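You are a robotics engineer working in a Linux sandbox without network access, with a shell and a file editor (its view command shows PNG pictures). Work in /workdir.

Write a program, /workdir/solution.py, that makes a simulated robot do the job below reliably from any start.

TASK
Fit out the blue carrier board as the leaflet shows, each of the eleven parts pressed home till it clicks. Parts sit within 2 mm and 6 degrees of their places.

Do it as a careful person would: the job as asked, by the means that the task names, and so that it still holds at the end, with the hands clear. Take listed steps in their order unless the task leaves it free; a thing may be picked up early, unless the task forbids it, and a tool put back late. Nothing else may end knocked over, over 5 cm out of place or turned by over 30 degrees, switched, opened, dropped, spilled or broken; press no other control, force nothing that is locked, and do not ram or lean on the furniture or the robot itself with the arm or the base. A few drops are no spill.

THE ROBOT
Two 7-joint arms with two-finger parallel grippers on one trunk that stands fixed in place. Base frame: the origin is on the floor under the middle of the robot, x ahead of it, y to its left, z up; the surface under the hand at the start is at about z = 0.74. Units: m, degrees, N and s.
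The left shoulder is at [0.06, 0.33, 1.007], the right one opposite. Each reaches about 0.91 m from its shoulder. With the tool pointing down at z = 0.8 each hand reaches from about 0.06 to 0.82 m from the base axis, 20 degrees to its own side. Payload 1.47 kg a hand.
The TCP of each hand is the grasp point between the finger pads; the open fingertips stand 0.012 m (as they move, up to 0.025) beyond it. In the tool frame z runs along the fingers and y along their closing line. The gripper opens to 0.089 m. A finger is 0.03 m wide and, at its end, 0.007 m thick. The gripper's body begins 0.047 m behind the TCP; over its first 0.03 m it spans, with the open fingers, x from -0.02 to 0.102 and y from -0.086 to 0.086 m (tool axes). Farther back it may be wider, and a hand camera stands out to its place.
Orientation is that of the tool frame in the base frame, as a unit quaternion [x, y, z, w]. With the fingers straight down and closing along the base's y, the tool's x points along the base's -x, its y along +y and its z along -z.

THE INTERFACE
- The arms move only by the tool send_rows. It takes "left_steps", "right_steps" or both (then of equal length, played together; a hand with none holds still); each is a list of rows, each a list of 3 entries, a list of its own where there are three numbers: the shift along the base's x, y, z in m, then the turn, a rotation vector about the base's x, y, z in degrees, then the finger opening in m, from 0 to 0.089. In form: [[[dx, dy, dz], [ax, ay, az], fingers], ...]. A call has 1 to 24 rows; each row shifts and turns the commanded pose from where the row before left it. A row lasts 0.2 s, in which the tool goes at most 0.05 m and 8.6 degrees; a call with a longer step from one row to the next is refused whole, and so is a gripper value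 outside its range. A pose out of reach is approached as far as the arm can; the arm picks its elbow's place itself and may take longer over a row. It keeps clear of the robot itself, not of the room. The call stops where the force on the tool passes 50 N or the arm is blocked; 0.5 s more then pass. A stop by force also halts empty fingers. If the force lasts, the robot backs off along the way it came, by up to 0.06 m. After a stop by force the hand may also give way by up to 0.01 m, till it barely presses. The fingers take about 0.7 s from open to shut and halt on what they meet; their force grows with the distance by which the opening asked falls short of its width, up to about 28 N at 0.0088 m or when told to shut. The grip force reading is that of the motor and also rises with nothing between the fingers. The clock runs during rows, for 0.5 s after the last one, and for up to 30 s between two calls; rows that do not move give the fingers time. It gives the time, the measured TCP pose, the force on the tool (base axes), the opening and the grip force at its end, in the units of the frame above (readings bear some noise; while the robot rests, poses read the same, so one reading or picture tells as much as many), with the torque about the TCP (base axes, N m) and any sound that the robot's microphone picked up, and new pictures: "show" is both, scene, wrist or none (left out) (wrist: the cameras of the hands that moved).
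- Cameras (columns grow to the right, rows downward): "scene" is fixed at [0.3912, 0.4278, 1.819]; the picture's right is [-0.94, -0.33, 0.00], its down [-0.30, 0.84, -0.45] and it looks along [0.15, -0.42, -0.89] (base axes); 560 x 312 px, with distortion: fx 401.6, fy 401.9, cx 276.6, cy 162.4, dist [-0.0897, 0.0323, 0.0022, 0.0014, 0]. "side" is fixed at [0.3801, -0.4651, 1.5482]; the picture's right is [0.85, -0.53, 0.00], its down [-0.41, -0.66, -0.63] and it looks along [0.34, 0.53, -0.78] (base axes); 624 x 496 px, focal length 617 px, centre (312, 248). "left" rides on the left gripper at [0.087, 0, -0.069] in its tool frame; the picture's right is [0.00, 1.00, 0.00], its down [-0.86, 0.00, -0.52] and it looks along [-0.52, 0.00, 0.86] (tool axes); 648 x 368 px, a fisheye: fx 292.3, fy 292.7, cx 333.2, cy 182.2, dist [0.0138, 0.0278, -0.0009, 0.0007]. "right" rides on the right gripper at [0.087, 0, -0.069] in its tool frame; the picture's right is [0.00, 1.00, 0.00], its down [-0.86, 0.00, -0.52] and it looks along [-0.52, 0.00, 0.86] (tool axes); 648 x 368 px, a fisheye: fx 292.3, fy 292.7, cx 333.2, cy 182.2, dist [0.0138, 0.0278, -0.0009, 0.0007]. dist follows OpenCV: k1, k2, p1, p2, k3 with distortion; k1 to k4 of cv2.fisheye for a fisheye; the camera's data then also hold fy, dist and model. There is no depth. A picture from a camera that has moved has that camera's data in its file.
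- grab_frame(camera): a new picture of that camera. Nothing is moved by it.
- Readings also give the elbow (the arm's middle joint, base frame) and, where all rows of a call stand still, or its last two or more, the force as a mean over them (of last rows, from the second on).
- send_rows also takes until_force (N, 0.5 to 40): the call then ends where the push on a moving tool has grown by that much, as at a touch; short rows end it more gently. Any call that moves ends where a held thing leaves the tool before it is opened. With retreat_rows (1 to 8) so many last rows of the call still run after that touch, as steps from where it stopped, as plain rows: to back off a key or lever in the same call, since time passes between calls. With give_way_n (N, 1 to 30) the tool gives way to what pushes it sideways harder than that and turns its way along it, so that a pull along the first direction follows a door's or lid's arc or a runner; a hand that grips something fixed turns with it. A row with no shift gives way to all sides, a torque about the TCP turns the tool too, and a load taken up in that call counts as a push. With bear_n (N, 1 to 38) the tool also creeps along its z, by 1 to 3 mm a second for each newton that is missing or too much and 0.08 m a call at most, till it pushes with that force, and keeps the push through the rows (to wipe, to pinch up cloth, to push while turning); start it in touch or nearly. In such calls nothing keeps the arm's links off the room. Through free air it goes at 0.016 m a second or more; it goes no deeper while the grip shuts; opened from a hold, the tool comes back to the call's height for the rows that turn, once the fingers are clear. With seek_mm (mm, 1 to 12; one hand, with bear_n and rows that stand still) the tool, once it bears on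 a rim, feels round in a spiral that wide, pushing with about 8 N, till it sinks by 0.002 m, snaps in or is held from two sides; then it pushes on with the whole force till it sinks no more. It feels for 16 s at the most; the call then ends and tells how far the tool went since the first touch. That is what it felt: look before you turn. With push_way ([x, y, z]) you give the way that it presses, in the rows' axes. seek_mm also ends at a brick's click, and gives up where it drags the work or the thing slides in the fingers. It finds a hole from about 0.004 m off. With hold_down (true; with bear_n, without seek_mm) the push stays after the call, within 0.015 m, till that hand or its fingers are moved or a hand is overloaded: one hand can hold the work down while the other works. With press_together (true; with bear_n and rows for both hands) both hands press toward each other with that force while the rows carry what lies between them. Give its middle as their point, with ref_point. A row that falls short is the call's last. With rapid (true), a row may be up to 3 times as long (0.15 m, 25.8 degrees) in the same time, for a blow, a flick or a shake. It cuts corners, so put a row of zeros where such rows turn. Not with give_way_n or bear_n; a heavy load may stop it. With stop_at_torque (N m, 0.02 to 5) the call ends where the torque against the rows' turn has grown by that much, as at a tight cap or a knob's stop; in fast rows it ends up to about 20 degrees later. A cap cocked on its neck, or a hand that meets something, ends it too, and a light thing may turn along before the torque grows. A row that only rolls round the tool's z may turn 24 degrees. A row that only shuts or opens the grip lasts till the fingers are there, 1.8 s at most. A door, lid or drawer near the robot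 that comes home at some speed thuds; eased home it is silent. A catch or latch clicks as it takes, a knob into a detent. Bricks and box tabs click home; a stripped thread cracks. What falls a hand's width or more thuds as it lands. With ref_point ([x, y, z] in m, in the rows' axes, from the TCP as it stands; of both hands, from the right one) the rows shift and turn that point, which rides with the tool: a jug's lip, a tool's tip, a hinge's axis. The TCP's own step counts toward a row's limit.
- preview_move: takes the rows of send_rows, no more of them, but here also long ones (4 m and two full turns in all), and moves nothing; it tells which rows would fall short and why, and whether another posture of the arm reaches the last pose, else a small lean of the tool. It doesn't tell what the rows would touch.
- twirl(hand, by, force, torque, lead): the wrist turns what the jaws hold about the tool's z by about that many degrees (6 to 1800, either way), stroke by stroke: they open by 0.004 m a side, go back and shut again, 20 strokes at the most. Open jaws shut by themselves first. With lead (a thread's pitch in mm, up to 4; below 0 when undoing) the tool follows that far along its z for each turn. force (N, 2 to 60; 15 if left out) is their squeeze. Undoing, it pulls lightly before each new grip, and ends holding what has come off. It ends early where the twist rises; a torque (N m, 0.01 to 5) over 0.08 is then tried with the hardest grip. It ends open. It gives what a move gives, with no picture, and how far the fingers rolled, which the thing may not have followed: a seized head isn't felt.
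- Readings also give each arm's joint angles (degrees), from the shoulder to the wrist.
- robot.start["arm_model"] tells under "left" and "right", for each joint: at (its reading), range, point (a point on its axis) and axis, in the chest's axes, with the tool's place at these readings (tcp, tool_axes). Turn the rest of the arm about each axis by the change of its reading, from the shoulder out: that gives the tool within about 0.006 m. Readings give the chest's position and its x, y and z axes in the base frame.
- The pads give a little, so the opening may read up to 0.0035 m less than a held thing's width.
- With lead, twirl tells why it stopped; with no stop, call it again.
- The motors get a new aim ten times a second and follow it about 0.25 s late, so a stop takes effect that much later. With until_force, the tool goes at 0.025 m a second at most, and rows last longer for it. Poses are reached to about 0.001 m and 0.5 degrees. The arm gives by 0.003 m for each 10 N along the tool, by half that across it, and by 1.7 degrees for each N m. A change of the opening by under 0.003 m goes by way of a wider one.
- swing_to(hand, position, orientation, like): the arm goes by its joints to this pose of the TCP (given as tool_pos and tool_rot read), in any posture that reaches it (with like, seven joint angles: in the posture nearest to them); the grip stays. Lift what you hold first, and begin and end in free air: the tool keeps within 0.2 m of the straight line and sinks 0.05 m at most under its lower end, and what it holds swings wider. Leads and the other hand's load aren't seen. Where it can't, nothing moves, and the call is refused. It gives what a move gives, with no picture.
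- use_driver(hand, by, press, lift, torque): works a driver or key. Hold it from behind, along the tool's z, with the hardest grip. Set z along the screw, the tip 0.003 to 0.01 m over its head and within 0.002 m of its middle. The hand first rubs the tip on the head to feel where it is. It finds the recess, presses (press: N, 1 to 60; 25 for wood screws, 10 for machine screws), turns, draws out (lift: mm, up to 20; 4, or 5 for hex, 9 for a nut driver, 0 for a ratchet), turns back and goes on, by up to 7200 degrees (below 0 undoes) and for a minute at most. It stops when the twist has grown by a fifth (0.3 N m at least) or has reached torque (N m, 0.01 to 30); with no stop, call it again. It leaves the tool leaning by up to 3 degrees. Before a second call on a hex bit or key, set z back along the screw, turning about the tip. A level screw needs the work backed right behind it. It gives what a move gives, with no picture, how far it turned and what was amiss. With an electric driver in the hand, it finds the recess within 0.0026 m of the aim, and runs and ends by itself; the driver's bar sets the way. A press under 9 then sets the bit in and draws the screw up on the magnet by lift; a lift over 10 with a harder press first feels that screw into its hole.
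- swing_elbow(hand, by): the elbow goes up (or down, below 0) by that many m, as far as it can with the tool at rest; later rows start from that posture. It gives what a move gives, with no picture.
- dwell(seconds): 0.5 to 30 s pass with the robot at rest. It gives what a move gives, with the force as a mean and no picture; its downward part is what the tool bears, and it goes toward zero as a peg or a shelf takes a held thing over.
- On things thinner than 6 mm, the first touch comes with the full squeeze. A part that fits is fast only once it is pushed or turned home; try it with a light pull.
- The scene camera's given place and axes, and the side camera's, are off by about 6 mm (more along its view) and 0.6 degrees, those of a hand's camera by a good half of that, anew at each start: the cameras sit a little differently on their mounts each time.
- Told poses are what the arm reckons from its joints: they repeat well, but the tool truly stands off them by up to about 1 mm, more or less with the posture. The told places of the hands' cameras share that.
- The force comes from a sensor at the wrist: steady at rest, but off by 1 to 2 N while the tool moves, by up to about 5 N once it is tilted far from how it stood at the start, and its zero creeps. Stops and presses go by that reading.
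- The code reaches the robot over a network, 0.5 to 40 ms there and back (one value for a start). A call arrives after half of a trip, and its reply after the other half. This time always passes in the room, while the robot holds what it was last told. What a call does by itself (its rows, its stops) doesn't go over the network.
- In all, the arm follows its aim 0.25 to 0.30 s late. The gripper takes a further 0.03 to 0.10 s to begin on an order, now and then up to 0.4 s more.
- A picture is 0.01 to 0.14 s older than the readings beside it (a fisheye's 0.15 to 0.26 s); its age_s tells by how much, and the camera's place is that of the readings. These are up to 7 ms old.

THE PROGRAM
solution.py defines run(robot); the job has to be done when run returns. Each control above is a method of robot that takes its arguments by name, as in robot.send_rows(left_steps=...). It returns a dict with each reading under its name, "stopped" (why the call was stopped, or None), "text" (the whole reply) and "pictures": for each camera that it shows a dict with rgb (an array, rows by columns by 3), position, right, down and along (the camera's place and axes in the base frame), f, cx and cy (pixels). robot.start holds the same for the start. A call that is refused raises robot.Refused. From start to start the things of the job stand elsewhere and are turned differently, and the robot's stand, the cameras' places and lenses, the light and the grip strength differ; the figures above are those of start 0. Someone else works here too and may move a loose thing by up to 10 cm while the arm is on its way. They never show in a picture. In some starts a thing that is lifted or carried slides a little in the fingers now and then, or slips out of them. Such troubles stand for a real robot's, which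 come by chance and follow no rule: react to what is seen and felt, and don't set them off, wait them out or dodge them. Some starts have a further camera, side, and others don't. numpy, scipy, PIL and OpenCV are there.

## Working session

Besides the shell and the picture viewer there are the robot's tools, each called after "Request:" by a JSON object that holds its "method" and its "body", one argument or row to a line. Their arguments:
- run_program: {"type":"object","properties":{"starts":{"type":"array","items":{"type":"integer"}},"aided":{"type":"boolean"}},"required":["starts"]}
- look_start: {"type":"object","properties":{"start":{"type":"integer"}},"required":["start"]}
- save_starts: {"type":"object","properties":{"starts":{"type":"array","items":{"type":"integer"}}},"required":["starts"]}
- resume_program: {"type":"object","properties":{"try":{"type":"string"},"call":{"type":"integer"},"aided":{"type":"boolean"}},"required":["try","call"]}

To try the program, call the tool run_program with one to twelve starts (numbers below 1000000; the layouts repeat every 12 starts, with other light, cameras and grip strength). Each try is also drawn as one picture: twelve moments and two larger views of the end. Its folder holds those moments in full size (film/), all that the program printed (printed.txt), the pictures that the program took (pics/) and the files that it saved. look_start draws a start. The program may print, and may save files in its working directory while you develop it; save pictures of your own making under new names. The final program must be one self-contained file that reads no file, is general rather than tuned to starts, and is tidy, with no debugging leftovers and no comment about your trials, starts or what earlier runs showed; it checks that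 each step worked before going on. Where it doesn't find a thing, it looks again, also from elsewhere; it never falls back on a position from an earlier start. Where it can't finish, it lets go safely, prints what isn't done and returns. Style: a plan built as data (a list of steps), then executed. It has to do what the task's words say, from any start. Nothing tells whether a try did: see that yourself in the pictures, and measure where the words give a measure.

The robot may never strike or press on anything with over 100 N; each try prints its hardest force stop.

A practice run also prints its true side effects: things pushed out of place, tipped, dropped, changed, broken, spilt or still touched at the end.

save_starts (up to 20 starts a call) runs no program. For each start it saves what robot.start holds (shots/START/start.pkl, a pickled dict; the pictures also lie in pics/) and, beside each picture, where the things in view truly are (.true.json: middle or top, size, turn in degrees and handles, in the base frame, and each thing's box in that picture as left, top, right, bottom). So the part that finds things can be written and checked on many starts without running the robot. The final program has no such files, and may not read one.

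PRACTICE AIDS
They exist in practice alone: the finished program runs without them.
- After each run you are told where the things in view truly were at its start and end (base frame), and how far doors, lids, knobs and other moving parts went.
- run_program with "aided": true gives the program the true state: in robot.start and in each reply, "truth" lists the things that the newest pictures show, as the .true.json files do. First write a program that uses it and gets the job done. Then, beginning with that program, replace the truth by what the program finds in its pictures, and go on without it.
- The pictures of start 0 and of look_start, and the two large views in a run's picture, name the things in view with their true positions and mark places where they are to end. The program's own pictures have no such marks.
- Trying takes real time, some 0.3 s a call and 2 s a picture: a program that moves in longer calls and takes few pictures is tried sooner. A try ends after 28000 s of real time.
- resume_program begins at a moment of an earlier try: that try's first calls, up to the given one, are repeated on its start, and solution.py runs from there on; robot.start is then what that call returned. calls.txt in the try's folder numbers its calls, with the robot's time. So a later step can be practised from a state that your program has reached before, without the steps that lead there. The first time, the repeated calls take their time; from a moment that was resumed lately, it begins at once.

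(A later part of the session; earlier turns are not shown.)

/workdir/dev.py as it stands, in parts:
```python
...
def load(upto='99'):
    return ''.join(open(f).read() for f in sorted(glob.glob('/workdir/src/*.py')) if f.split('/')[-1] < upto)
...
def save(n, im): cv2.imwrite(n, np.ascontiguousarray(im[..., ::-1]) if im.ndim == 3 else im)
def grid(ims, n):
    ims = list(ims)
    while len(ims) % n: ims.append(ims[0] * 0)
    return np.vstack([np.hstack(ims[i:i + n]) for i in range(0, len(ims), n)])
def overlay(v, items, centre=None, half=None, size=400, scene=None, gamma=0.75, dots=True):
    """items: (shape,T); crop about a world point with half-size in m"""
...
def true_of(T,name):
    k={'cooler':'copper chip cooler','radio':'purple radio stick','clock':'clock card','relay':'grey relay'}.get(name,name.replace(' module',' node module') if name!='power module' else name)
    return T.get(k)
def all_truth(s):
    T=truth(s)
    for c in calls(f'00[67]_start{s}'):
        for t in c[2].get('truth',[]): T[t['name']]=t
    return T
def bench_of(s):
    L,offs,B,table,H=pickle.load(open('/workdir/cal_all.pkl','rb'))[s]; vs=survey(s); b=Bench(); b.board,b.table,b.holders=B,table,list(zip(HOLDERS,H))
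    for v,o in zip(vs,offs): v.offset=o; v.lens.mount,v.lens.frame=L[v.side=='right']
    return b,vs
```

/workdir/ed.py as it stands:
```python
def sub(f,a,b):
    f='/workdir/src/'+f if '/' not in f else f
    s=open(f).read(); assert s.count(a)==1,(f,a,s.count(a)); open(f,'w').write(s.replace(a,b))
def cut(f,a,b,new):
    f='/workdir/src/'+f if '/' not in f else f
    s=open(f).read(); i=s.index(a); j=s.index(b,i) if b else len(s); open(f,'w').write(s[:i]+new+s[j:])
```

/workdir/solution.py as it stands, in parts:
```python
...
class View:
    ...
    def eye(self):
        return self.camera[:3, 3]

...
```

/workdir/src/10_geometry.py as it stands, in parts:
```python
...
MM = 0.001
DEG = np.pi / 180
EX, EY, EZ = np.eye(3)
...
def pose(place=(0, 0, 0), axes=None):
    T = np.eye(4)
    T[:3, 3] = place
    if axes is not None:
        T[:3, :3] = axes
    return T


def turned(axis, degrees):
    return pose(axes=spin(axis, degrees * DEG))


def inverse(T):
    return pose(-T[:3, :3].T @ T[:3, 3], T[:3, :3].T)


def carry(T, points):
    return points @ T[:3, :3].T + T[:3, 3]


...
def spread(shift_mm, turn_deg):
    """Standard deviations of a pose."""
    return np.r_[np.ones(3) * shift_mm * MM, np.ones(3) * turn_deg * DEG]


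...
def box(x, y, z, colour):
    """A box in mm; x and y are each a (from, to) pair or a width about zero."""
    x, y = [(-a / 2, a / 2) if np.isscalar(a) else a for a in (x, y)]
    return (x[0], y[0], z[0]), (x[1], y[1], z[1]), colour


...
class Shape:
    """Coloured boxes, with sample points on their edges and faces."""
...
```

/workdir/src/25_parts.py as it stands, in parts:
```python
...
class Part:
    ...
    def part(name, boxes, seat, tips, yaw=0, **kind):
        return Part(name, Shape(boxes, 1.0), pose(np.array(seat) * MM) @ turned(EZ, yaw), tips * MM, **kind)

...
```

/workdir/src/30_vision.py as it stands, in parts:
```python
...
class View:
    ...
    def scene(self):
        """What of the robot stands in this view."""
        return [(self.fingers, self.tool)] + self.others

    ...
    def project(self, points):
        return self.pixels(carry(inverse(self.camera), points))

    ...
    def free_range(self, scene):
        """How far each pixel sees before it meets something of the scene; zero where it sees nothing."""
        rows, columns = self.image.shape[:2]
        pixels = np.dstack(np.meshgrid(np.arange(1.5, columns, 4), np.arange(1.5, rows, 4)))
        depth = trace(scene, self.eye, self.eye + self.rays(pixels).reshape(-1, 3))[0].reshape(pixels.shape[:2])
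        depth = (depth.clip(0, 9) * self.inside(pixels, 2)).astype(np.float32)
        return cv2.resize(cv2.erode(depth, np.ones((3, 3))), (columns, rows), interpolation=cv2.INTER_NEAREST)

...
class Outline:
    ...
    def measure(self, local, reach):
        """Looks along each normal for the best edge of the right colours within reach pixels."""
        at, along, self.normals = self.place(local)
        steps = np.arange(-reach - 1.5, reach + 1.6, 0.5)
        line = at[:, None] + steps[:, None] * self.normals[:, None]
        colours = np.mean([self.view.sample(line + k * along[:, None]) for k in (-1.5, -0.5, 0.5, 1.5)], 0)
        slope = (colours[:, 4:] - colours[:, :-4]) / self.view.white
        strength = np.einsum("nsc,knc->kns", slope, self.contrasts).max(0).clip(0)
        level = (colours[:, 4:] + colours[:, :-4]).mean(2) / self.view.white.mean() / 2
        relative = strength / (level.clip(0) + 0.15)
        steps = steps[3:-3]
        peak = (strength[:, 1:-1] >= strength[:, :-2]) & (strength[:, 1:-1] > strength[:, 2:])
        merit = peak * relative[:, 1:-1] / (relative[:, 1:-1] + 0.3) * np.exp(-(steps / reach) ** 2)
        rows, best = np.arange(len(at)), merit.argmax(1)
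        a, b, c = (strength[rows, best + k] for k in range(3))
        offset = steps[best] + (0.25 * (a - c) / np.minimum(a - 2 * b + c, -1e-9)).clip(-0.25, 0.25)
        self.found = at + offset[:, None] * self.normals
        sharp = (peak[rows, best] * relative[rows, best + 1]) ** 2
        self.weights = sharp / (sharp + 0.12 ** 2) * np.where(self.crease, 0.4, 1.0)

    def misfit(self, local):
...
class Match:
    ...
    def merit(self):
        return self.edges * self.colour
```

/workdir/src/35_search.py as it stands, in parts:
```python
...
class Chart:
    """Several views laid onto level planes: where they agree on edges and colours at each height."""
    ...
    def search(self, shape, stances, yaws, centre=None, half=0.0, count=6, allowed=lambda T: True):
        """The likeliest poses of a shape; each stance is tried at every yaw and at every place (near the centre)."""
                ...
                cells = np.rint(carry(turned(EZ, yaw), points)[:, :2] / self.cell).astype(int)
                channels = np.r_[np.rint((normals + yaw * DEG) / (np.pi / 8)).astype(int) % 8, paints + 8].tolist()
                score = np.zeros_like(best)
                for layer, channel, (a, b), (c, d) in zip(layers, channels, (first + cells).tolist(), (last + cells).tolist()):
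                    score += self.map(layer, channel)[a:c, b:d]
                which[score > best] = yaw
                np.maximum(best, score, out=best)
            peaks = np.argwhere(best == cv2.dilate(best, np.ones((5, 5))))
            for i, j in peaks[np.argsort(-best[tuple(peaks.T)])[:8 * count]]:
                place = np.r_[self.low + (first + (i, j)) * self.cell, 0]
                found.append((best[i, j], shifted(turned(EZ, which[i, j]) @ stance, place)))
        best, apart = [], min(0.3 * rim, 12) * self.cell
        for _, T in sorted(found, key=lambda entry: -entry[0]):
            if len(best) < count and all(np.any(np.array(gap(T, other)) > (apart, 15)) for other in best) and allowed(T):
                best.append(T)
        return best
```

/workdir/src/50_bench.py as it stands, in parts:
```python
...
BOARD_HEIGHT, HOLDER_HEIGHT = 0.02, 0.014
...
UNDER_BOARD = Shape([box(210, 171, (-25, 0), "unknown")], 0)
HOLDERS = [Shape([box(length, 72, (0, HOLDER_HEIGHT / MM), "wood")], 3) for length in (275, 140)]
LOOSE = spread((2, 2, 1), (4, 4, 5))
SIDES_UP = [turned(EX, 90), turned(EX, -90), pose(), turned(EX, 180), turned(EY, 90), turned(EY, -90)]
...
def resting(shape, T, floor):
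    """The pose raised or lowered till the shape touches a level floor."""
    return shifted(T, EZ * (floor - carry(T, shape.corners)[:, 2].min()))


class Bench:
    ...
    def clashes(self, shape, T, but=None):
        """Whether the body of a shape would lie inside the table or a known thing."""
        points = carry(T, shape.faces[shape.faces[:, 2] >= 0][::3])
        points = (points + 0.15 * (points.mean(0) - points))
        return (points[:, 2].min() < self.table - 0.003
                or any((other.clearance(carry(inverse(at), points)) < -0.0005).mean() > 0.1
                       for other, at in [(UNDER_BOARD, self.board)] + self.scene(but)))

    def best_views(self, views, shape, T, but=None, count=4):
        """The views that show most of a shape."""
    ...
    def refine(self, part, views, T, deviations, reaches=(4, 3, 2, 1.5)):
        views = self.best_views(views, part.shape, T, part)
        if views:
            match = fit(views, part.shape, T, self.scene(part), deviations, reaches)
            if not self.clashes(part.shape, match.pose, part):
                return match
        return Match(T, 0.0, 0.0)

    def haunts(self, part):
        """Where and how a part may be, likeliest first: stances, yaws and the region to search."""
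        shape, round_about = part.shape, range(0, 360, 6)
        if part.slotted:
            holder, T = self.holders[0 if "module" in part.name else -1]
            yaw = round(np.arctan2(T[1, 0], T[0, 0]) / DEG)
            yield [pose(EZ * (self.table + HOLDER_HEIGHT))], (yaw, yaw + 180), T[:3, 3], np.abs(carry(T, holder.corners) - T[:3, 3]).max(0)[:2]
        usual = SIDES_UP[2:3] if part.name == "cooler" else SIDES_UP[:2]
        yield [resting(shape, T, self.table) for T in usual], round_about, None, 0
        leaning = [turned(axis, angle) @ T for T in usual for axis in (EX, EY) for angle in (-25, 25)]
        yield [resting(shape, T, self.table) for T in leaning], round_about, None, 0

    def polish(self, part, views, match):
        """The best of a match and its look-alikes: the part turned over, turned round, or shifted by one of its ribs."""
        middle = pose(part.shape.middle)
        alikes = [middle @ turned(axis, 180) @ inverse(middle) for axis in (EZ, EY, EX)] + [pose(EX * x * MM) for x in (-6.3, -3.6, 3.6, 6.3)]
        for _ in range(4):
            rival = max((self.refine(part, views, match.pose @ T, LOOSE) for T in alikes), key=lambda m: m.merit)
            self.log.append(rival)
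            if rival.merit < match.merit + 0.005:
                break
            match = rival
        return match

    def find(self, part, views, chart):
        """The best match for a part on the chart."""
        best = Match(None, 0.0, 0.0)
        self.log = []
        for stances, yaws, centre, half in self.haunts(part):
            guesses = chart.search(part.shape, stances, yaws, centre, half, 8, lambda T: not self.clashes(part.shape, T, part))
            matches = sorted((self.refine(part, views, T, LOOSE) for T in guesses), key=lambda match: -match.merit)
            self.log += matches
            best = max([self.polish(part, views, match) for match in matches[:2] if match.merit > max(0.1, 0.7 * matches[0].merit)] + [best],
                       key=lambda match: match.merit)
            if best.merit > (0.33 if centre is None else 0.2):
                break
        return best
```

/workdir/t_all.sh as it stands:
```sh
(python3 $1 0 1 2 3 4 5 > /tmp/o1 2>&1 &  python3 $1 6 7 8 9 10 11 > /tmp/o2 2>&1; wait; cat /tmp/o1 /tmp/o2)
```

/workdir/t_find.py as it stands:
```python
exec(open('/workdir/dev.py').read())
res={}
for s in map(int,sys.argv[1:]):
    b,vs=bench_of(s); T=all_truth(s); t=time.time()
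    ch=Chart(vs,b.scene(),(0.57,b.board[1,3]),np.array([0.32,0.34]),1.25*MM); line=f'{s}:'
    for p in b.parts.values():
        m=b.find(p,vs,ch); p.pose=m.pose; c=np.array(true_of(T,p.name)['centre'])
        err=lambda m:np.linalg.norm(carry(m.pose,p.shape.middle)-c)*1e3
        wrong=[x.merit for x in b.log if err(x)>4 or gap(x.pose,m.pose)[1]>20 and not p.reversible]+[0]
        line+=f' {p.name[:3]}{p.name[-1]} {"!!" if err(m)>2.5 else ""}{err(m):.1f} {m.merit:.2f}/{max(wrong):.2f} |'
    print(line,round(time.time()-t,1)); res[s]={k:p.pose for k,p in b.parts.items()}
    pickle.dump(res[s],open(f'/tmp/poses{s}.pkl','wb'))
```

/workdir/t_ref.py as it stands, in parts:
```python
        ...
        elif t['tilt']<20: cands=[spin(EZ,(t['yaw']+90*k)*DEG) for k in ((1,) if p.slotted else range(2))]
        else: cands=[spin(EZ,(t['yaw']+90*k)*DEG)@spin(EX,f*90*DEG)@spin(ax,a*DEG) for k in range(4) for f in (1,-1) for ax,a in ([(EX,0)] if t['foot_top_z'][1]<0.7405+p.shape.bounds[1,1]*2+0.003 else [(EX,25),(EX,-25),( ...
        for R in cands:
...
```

```bash
cd /workdir; cat > /tmp/a.py <<'E'
exec(open('/workdir/dev.py').read())
ims=[]
for s,name in ((2,'orange module'),(8,'red fuse'),(4,'cooler'),(2,'cooler')):
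    b,vs=bench_of(s); P=pickle.load(open(f'/tmp/poses{s}.pkl','rb')); c=np.array(true_of(all_truth(s),name)['centre'])
    for k,T in P.items(): b.parts[k].pose=T
    p=b.parts[name]; ch=Chart(vs,b.scene()[:3],(0.57,b.board[1,3]),np.array([0.32,0.34]),1.25*MM)
    st,yaws,ce,h=next(b.haunts(p))
    for T in ch.search(p.shape,st,yaws,ce,h,8,lambda T:not b.clashes(p.shape,T,p)):
        m=b.refine(p,vs,T,LOOSE); print(name,np.round((carry(T,p.shape.middle)-c)*1e3),round(np.arctan2(T[1,0],T[0,0])/DEG),round(m.edges,2),round(m.colour,2))
    ims+=[overlay(v,[(p.shape,p.pose)],carry(p.pose,p.shape.middle),0.05,300,v.scene+b.scene(p)) for v in (b.best_views(vs,p.shape,p.pose,p)*4)[:4]]
save('v/a.png',grid(ims,4))
E
python3 /tmp/a.py
```

```text
orange module [37.  1. -0.] 179 0.34 0.88
orange module [-13.  32.  -0.] 179 0.24 0.65
orange module [ 38. -13.  -0.] 179 0.23 0.7
orange module [-18.  32.  -0.] -1 0.23 0.69
orange module [10. 23. -0.] 179 0.11 0.72
orange module [ 21. -12.  -0.] -1 0.2 0.74
orange module [-0. 23. -0.] -1 0.09 0.76
orange module [13. 13. -0.] -1 0.13 0.79
red fuse [ 0.  1. -1.] 150 0.56 0.54
red fuse [ 0.  1. -1.] -30 0.56 0.54
red fuse [ 4.  7. -1.] 150 0.35 0.54
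red fuse [ 294. -127.   -1.] -96 0.3 0.1
red fuse [214. 425.  -1.] -150 0.22 0.78
red fuse [ 8. -3. -1.] -24 0.27 0.43
red fuse [354. 231.  -1.] 90 0.26 0.12
red fuse [209. 425.  -1.] 0 0.23 0.75
cooler [-1.  1. -1.] 18 0.58 0.43
cooler [ 2. -5. -1.] -162 0.46 0.48
cooler [ 2. -1. -1.] -120 0.42 0.59
```

View /workdir/v/a.png

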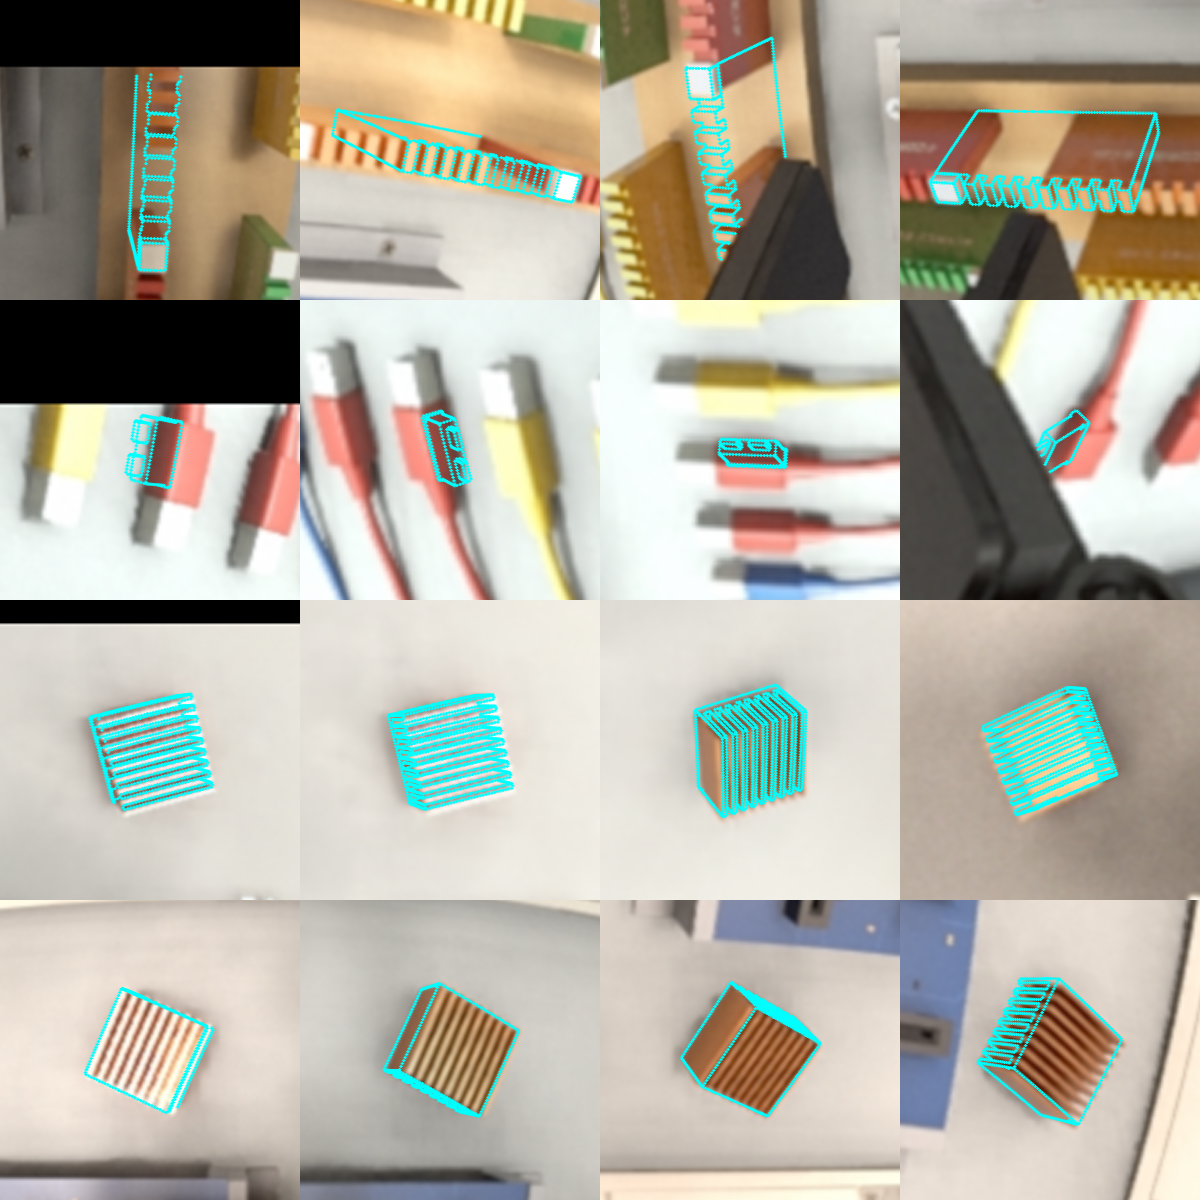

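```bash
cd /workdir; cat > /tmp/a.py <<'E'
exec(open('/workdir/dev.py').read())
for s in range(10):
    L,offs,B,table,H=pickle.load(open('cal_all.pkl','rb'))[s]; P=pickle.load(open(f'ref/poses{s}.pkl','rb'))
    print(s,[np.round((inverse(H[0 if 'module' in k else 1])@P[k])[:2,3]*1e3).tolist() for k in ('red module','yellow module','green module','orange module','clock','radio')], [round(np.arctan2(h[1,0],h[0,0])/DEG) for h in H])
E
python3 /tmp/a.py
```

```text
0 [[92.0, -21.0], [-3.0, 21.0], [92.0, 21.0], [-2.0, -21.0], [-40.0, -21.0], [-40.0, 21.0]] [1, 177]
1 [[-92.0, 21.0], [3.0, -21.0], [-92.0, -21.0], [3.0, 21.0], [-40.0, -21.0], [-40.0, 21.0]] [178, 178]
2 [[92.0, -21.0], [-3.0, 21.0], [92.0, 21.0], [-2.0, -21.0], [-40.0, -21.0], [-40.0, 21.0]] [-1, 178]
3 [[92.0, -21.0], [-2.0, 21.0], [92.0, 21.0], [-2.0, -21.0], [40.0, 21.0], [40.0, -21.0]] [2, 5]
4 [[-92.0, 21.0], [2.0, -21.0], [-92.0, -21.0], [3.0, 21.0], [40.0, 21.0], [40.0, -21.0]] [178, 4]
5 [[92.0, -21.0], [-3.0, 21.0], [93.0, 21.0], [-2.0, -21.0], [40.0, 21.0], [40.0, -21.0]] [0, 3]
6 [[-92.0, 21.0], [3.0, -21.0], [-92.0, -21.0], [2.0, 21.0], [40.0, 21.0], [40.0, -21.0]] [179, 9]
7 [[92.0, -21.0], [-3.0, 21.0], [92.0, 21.0], [-3.0, -21.0], [40.0, 21.0], [40.0, -21.0]] [6, -1]
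8 [[92.0, -21.0], [-3.0, 21.0], [92.0, 21.0], [-2.0, -21.0], [-40.0, -21.0], [-40.0, 21.0]] [0, 172]
9 [[92.0, -21.0], [-2.0, 21.0], [92.0, 21.0], [-2.0, -21.0], [-40.0, -21.0], [-40.0, 21.0]] [1, 178]
```

```bash
cd /workdir; python3 - <<'E'
from ed import *
cut('50_bench.py','    def haunts','    def polish','''    def guesses(self, part, chart):
        """Batches of poses that a part may have, likeliest first, each with the merit that settles the matter."""
        def allowed(T):
            return not self.clashes(part.shape, T, part)

        if part.slotted:
            slots = [T @ pose((x * MM, y * MM, HOLDER_HEIGHT)) for shape, T in self.holders for x in HOLDERS[shape] for y in (-21, 21)]
            yield [T @ turned(EZ, yaw) for T in slots for yaw in (0, 180) if allowed(T)], 0.17
        usual = SIDES_UP[2:3] if part.name == "cooler" else SIDES_UP[:2]
        leaning = [turned(axis, angle) @ T for T in usual for axis in (EX, EY) for angle in (-25, 25)]
        for stances in (usual, leaning + [T for T in SIDES_UP if not any(T is other for other in usual)]):
            yield chart.search(part.shape, [resting(part.shape, T, self.table) for T in stances], range(0, 360, 6), count=8, allowed=allowed), 0.3

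''')
cut('50_bench.py','    def polish',None,'''    def polish(self, part, views, match):
        """The best of a match and its look-alikes: the part turned over, turned round, or shifted by one of its ribs."""
        middle = pose(part.shape.middle)
        axes = (EZ,) if abs(match.pose[2, 2]) > 0.7 else (EZ, EY, EX)
        alikes = [middle @ turned(axis, 180) @ inverse(middle) for axis in axes] + [pose(EX * x * MM) for x in (-6.3, -3.6, 3.6, 6.3)]
        for _ in range(4):
            rival = max((self.refine(part, views, match.pose @ T, LOOSE) for T in alikes), key=lambda m: m.merit)
            self.log.append(rival)
            if rival.merit < match.merit + 0.005:
                break
            match = rival
        return match

    def find(self, part, views, chart):
        """The best match for a part in its holder or on the chart."""
        best = Match(None, 0.0, 0.0)
        self.log = []
        for guesses, enough in self.guesses(part, chart):
            matches = sorted((self.refine(part, views, T, LOOSE) for T in guesses), key=lambda match: -match.merit)
            self.log += matches
            matches = [self.polish(part, views, match) for match in matches[:2] if match.merit > max(0.08, 0.7 * matches[0].merit)]
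            best = max(matches + [best], key=lambda match: match.merit)
            if best.merit > enough:
                break
        return best

''')
sub('50_bench.py','HOLDERS = [Shape([box(length, 72, (0, HOLDER_HEIGHT / MM), "wood")], 3) for length in (275, 140)]','HOLDERS = {Shape([box(length, 72, (0, HOLDER_HEIGHT / MM), "wood")], 3): slots for length, slots in ((275, (-92, 0, 92)), (140, (-40, 40)))}')
sub('30_vision.py','''        return self.edges * self.colour
''','''        return self.edges ** 1.3 * self.colour ** 0.7
''')
sub('30_vision.py','''        self.weights = sharp / (sharp + 0.12 ** 2) * np.where(self.crease, 0.4, 1.0)
''','''        self.weights = sharp / (sharp + 0.12 ** 2) * np.where(self.crease, 0.4 if reach < 2.5 else 0.02, 1.0)
''')
sub('35_search.py','[:8 * count]]:','[:25 * count]]:')
E
bash t_all.sh t_find.py > /tmp/find.txt &
cat > /tmp/a.py <<'E'
exec(open('/workdir/dev.py').read())
ims=[]; seen={}
for s in range(12):
    T=all_truth(s); im=np.full((520,520,3),255,np.uint8); B=pickle.load(open('cal_all.pkl','rb'))[s][2]
    f=lambda p:(np.c_[(0.5-p[:,1]),(1.15-p[:,0])]*520/1.0).round().astype(np.int32)
    T['board']={'centre':B[:3,3],'size':[.229,.206,.02],'yaw':0,'tilt':0,'foot_top_z':[.74,.76]}
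    for n,t in T.items():
        seen.setdefault(n,t)
        if 'size' not in t: cv2.polylines(im,[f(np.array(t['corners']))],True,(200,200,200)); continue
        sx,sy,sz=t['size']; h=t['foot_top_z'][1]-0.74
        if t['tilt']>45: sx=sz
        c=carry(pose(t['centre'])@turned(EZ,t['yaw']),np.array([[a*sx/2,b*sy/2,0] for a,b in((1,1),(1,-1),(-1,-1),(-1,1))]))
        ours=any(k in n for k in('module','fuse','relay','cooler','clock','radio')) and 'holder' not in n
        cv2.polylines(im,[f(c)],True,(255,0,0) if ours else (0,0,255) if h>0.05 else (0,130,0),1,cv2.LINE_AA)
        if ours and 'node' not in n: cv2.putText(im,n.replace('grey ','').replace('copper chip ','').replace('purple ','')[:3],tuple(f(c).max(0).tolist()),0,0.35,(0,0,0))
    cv2.putText(im,str(s),(5,20),0,0.7,(0,0,0)); ims.append(im[60:470])
save('v/a.png',grid(ims,4))
for n,t in seen.items():
    if 'size' in t and not any(k in n for k in('module','fuse','relay','cooler','clock','radio','deck','plug')): print(n,t['centre'],t['size'],t['yaw'],t['foot_top_z'])
E
python3 /tmp/a.py
```

```text
card holder [0.676, -0.159, 0.747] [0.072, 0.14, 0.014] -93.0 [0.74, 0.754]
carrier board leaflet [0.951, 0.008, 0.873] [0.42, 0.193, 0.265] -90.0 [0.74, 1.005]
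roof fan [0.837, -0.31, 0.75] [0.05, 0.05, 0.02] -82.0 [0.74, 0.76]
board [0.6372 0.0107 0.7595] [0.229, 0.206, 0.02] 0 [0.74, 0.76]
stack base [0.537, -0.56, 0.75] [0.14, 0.128, 0.02] -90.0 [0.74, 0.76]
```

View /workdir/v/a.png

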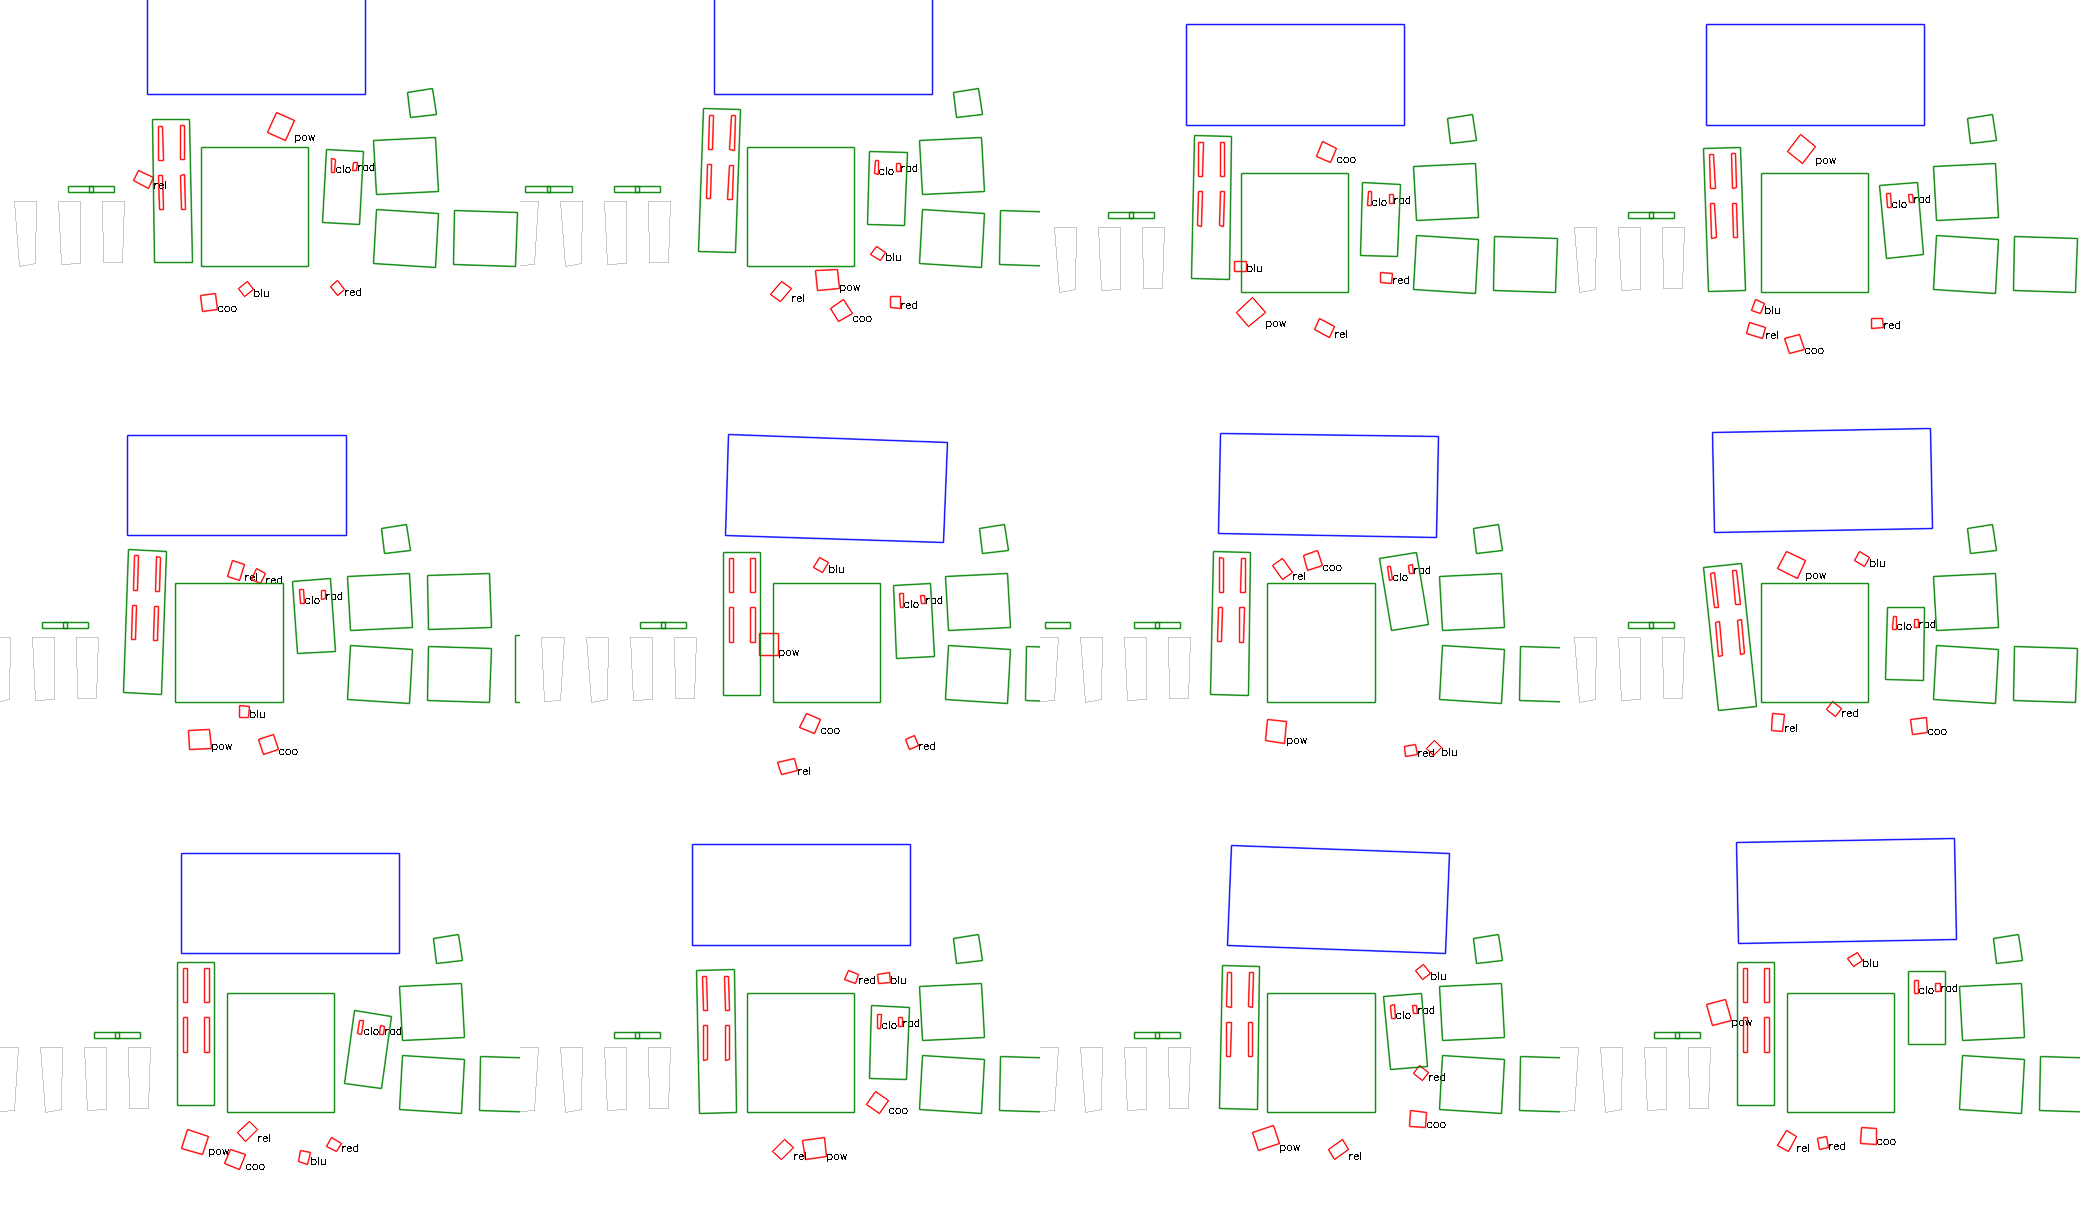

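```bash
cd /workdir; cat > /tmp/b.py <<'E'
exec(open('/workdir/dev.py').read())
def relief(views, scene, centre, half, table, cell=0.002):
    low=np.asarray(centre[:2])-half; size=np.ceil(2*half/cell/8).astype(int)*8
    src=[(v,v.shades(v.image).astype(np.float32),v.free_range(v.scene+scene)) for v in views]
    heights=table+np.arange(0,0.15,0.003); S=[]
    for z in heights:
        x,y=np.meshgrid(*(a+(np.arange(n//8+2)*8-4.5)*cell for a,n in zip(low,size)),indexing='ij'); pts=np.dstack([x,y,np.full_like(x,z)])
        tot=np.zeros((*size,6),np.float32); sq=np.zeros(size,np.float32); W=np.zeros(size,np.float32); W2=W.copy()
        for view,shades,free in src:
            d=np.linalg.norm(pts-view.eye,axis=2); worth=(((view.eye[2]-z)/d)>0.3)*(d<0.45)*1.0
            u,v,d,worth=(cv2.resize(a.astype(np.float32),None,fx=8,fy=8)[8:-8,8:-8] for a in (*view.project(pts).transpose(2,0,1),d,worth))
            worth=worth*(cv2.remap(free,u,v,cv2.INTER_NEAREST)>d-0.008)
            laid=cv2.GaussianBlur(cv2.remap(shades,u,v,cv2.INTER_LINEAR,borderMode=cv2.BORDER_REPLICATE),(0,0),0.7)
            g=np.dstack([cv2.Sobel(laid,-1,*o,scale=0.125) for o in ((0,1),(1,0))])
            e=(g*g).sum(2); g/=np.sqrt(e+3*0.05**2)[...,None]
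            tot+=g*worth[...,None]; sq+=(g*g).sum(2)*worth**2; W+=worth; W2+=worth**2
        S.append(cv2.GaussianBlur(((tot*tot).sum(2)-sq)/(W*W-W2+2),(0,0),1.0))
    S=np.array(S); return S.max(0),heights[S.argmax(0)]-table
ims=[]
for s in map(int,sys.argv[1:]):
    b,vs=bench_of(s); P=pickle.load(open(f'/workdir/ref/poses{s}.pkl','rb')) if s<10 else pickle.load(open(f'/tmp/poses{s}.pkl','rb'))
    for k,T in P.items(): b.parts[k].pose=T
    t=time.time(); sc,h=relief(vs,b.scene(),b.board[:3,3]+[0.03,0,0],np.array([0.33,0.42]),b.table); print(time.time()-t)
    im=cv2.applyColorMap((h/0.15*255).astype(np.uint8),cv2.COLORMAP_TURBO)[...,::-1].copy(); im[sc<0.2]=255
    ims.append(cv2.resize(im[::-1,::-1],None,fx=2,fy=2,interpolation=0))
save('/workdir/v/a.png',grid(ims,2))
E
sleep 150; cat /tmp/find.txt; python3 /tmp/b.py 0 8 4 11
```

```text
Traceback (most recent call last):
  File "/workdir/t_find.py", line 10, in <module>
    line+=f' {p.name[:3]}{p.name[-1]} {"!!" if err(m)>2.5 else ""}{err(m):.1f} {m.merit:.2f}/{max(wrong):.2f} |'
                                               ~~~^^^
  File "/workdir/t_find.py", line 8, in <lambda>
    err=lambda m:np.linalg.norm(carry(m.pose,p.shape.middle)-c)*1e3
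                                ~~~~~^^^^^^^^^^^^^^^^^^^^^^^
  File "src", line 45, in carry
TypeError: 'NoneType' object is not subscriptable
6: rede 0.6 0.55/0.40 | yele 1.0 0.41/0.33 | gree 0.6 0.46/0.34 | orae 1.2 0.51/0.37 | coor 1.8 0.55/0.02 | rado 0.6 0.34/0.34 | clok !!3.2 0.30/0.21 | rely !!2.6 0.42/0.35 | powe 2.1 0.43/0.21 | blue 1.3 0.49/0.28 | rede 1.2 0.41/0.21 | 30.2
7: rede 0.8 0.53/0.41 | yele 0.6 0.43/0.35 | gree 0.9 0.42/0.32 | orae 1.0 0.49/0.36 | coor 1.1 0.44/0.03 | rado 0.7 0.30/0.30 | clok 0.7 0.27/0.16 | rely 1.5 0.38/0.30 | powe 2.0 0.36/0.25 | blue 1.4 0.46/0.30 | rede 1.6 0.53/0.29 | 23.6
8: rede 1.7 0.57/0.41 | yele 1.4 0.43/0.34 | gree 1.6 0.51/0.37 | orae 1.5 0.49/0.38 | coor 1.2 0.42/0.01 | rado 1.3 0.26/0.26 | clok 1.2 0.27/0.18 | rely 1.4 0.41/0.36 | powe 1.6 0.44/0.20 | blue 1.8 0.35/0.18 | rede 1.8 0.31/0.17 | 25.6
9: rede 0.6 0.51/0.37 | yele 0.7 0.48/0.37 | gree 0.5 0.45/0.34 | orae 1.0 0.54/0.43 | coor 1.3 0.43/0.00 | rado 1.0 0.31/0.31 | clok 0.4 0.29/0.19 | rely !!2.6 0.31/0.27 | powe 1.8 0.37/0.19 | blue 1.6 0.56/0.32 | rede 1.7 0.55/0.32 | 24.2
10: rede 1.1 0.50/0.36 | yele 0.7 0.46/0.36 | gree 1.0 0.47/0.37 | orae 1.1 0.49/0.39 | coor 1.5 0.38/0.02 | rado 1.2 0.30/0.30 | clok 1.2 0.30/0.16 | rely 2.4 0.31/0.31 | powe 2.5 0.43/0.26 | blue 2.3 0.47/0.32 | rede 1.5 0.48/0.31 | 29.1
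11: rede 1.7 0.59/0.43 | yele 1.5 0.56/0.43 | gree 1.5 0.53/0.40 | orae 1.7 0.53/0.39 | coor 1.6 0.46/0.01 | rado 1.9 0.40/0.40 | clok !!3.7 0.40/0.40 | rely !!2.6 0.45/0.38 | powe 0.4 0.38/0.29 | blue 2.1 0.58/0.33 | rede 1.6 0.46/0.27 | 40.0
11.559085845947266
8.200381994247437
9.129393815994263
9.143027782440186
```

View /workdir/v/a.png

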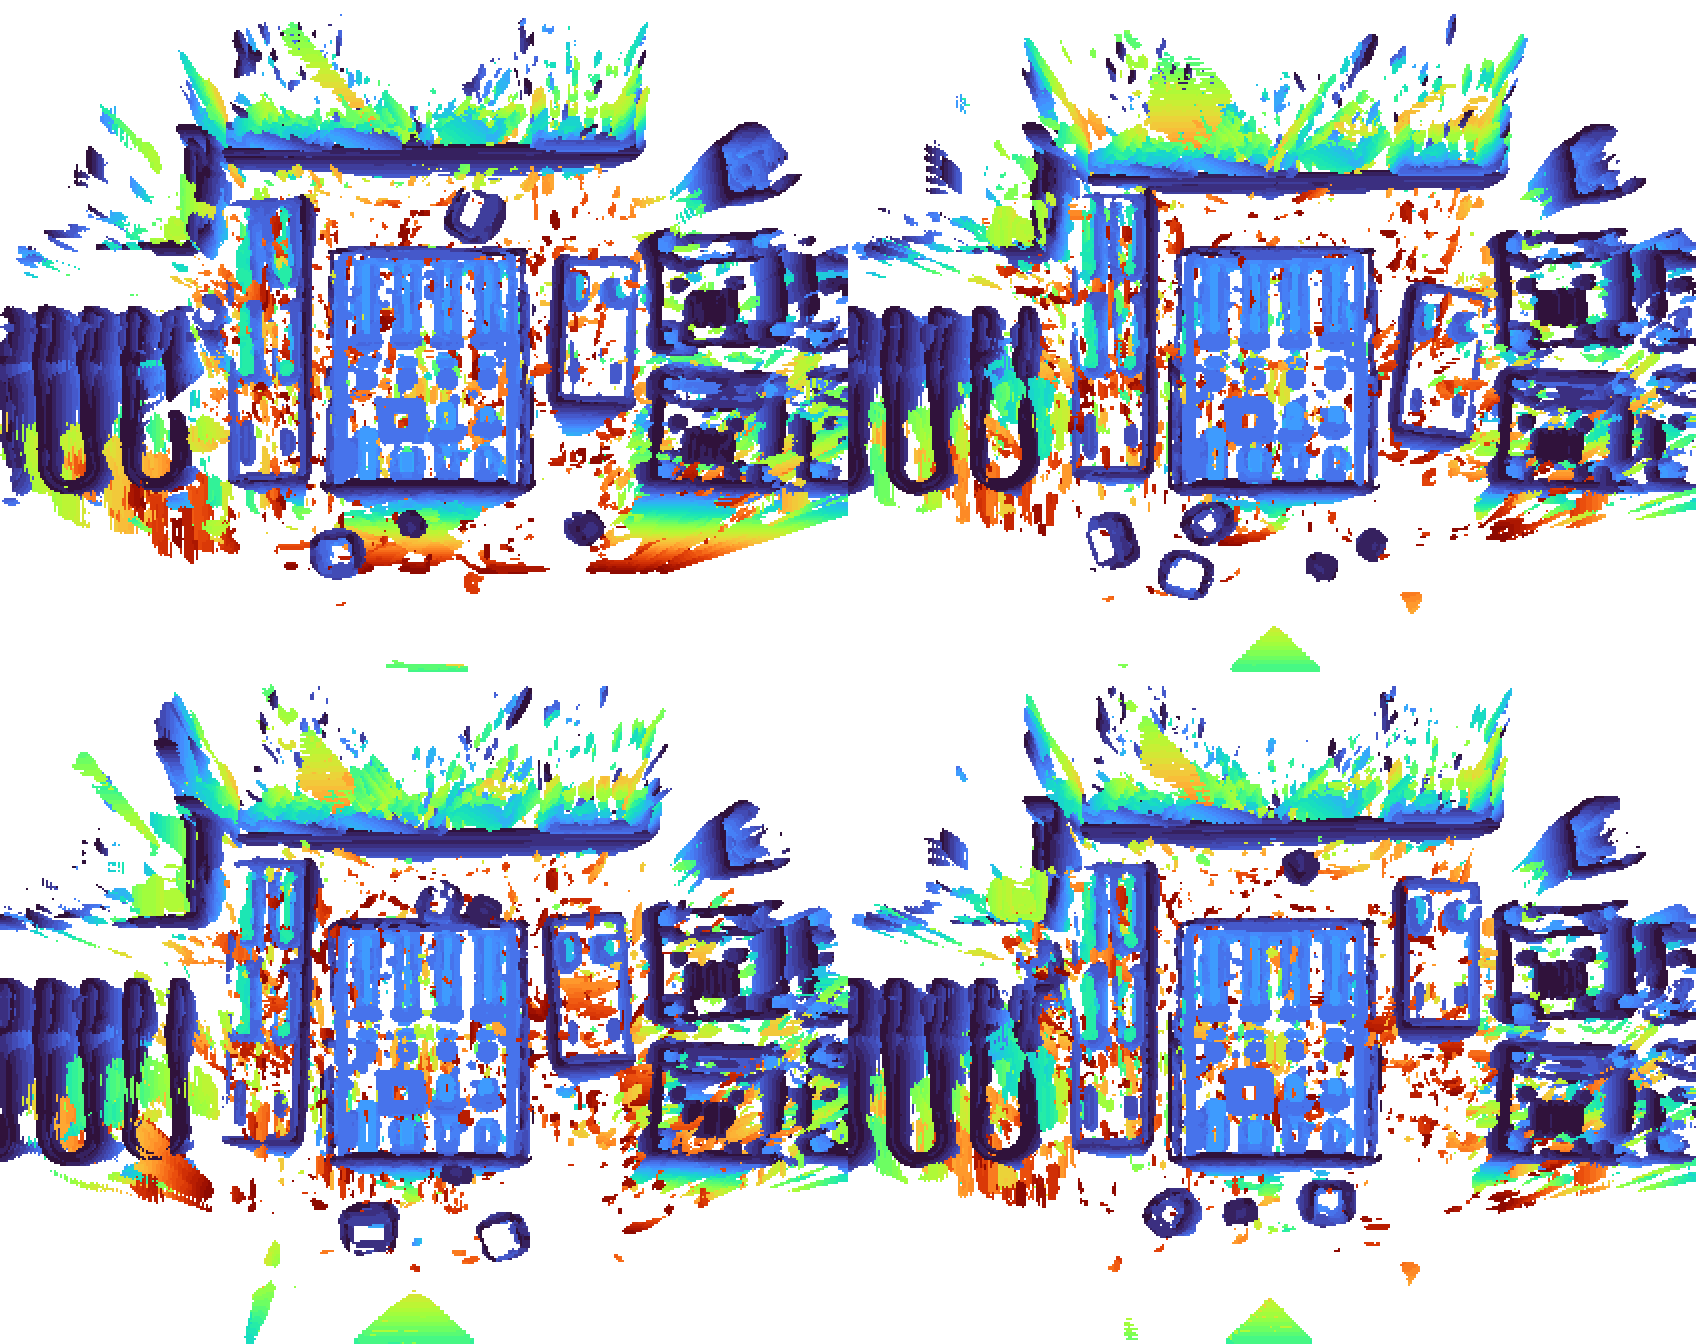

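```bash
cd /workdir; cat > /tmp/a.py <<'E'
exec(open('/workdir/dev.py').read())
b,vs=bench_of(8)
L=Shape([box((0,3),420,(0,300),'white')],4); TL=pose((0.7785,-0.058,b.table))@turned(EY,30)
N=Shape([box(100,35,(0,85),'cream')],3); TN=pose((0.755,0.21,b.table))
for r in range(3):
    m=fit(b.best_views(vs,L,TL,count=8),L,TL,b.scene(),spread(6,(0.1,4,2)),(14,10,7,5,3,2)); TL=m.pose; print(TL[:3,3],np.degrees(np.arctan2(TL[0,2],TL[2,2])),m.edges,m.colour)
save('v/a.png',grid([overlay(v,[(L,TL),(N,TN)],size=900) for v in (vs[0],vs[2],vs[3],vs[4],vs[8],vs[9])],2))
E
python3 /tmp/a.py
```

```text
[ 0.779  -0.0574  0.7445] 29.633368662777514 0.8285957439127581 0.8710110337766687
[ 0.779  -0.0573  0.7445] 29.63044570821878 0.8286401235663726 0.8709211950374807
[ 0.779  -0.0573  0.7445] 29.629798525990054 0.8285955354241656 0.8709330549555817
```

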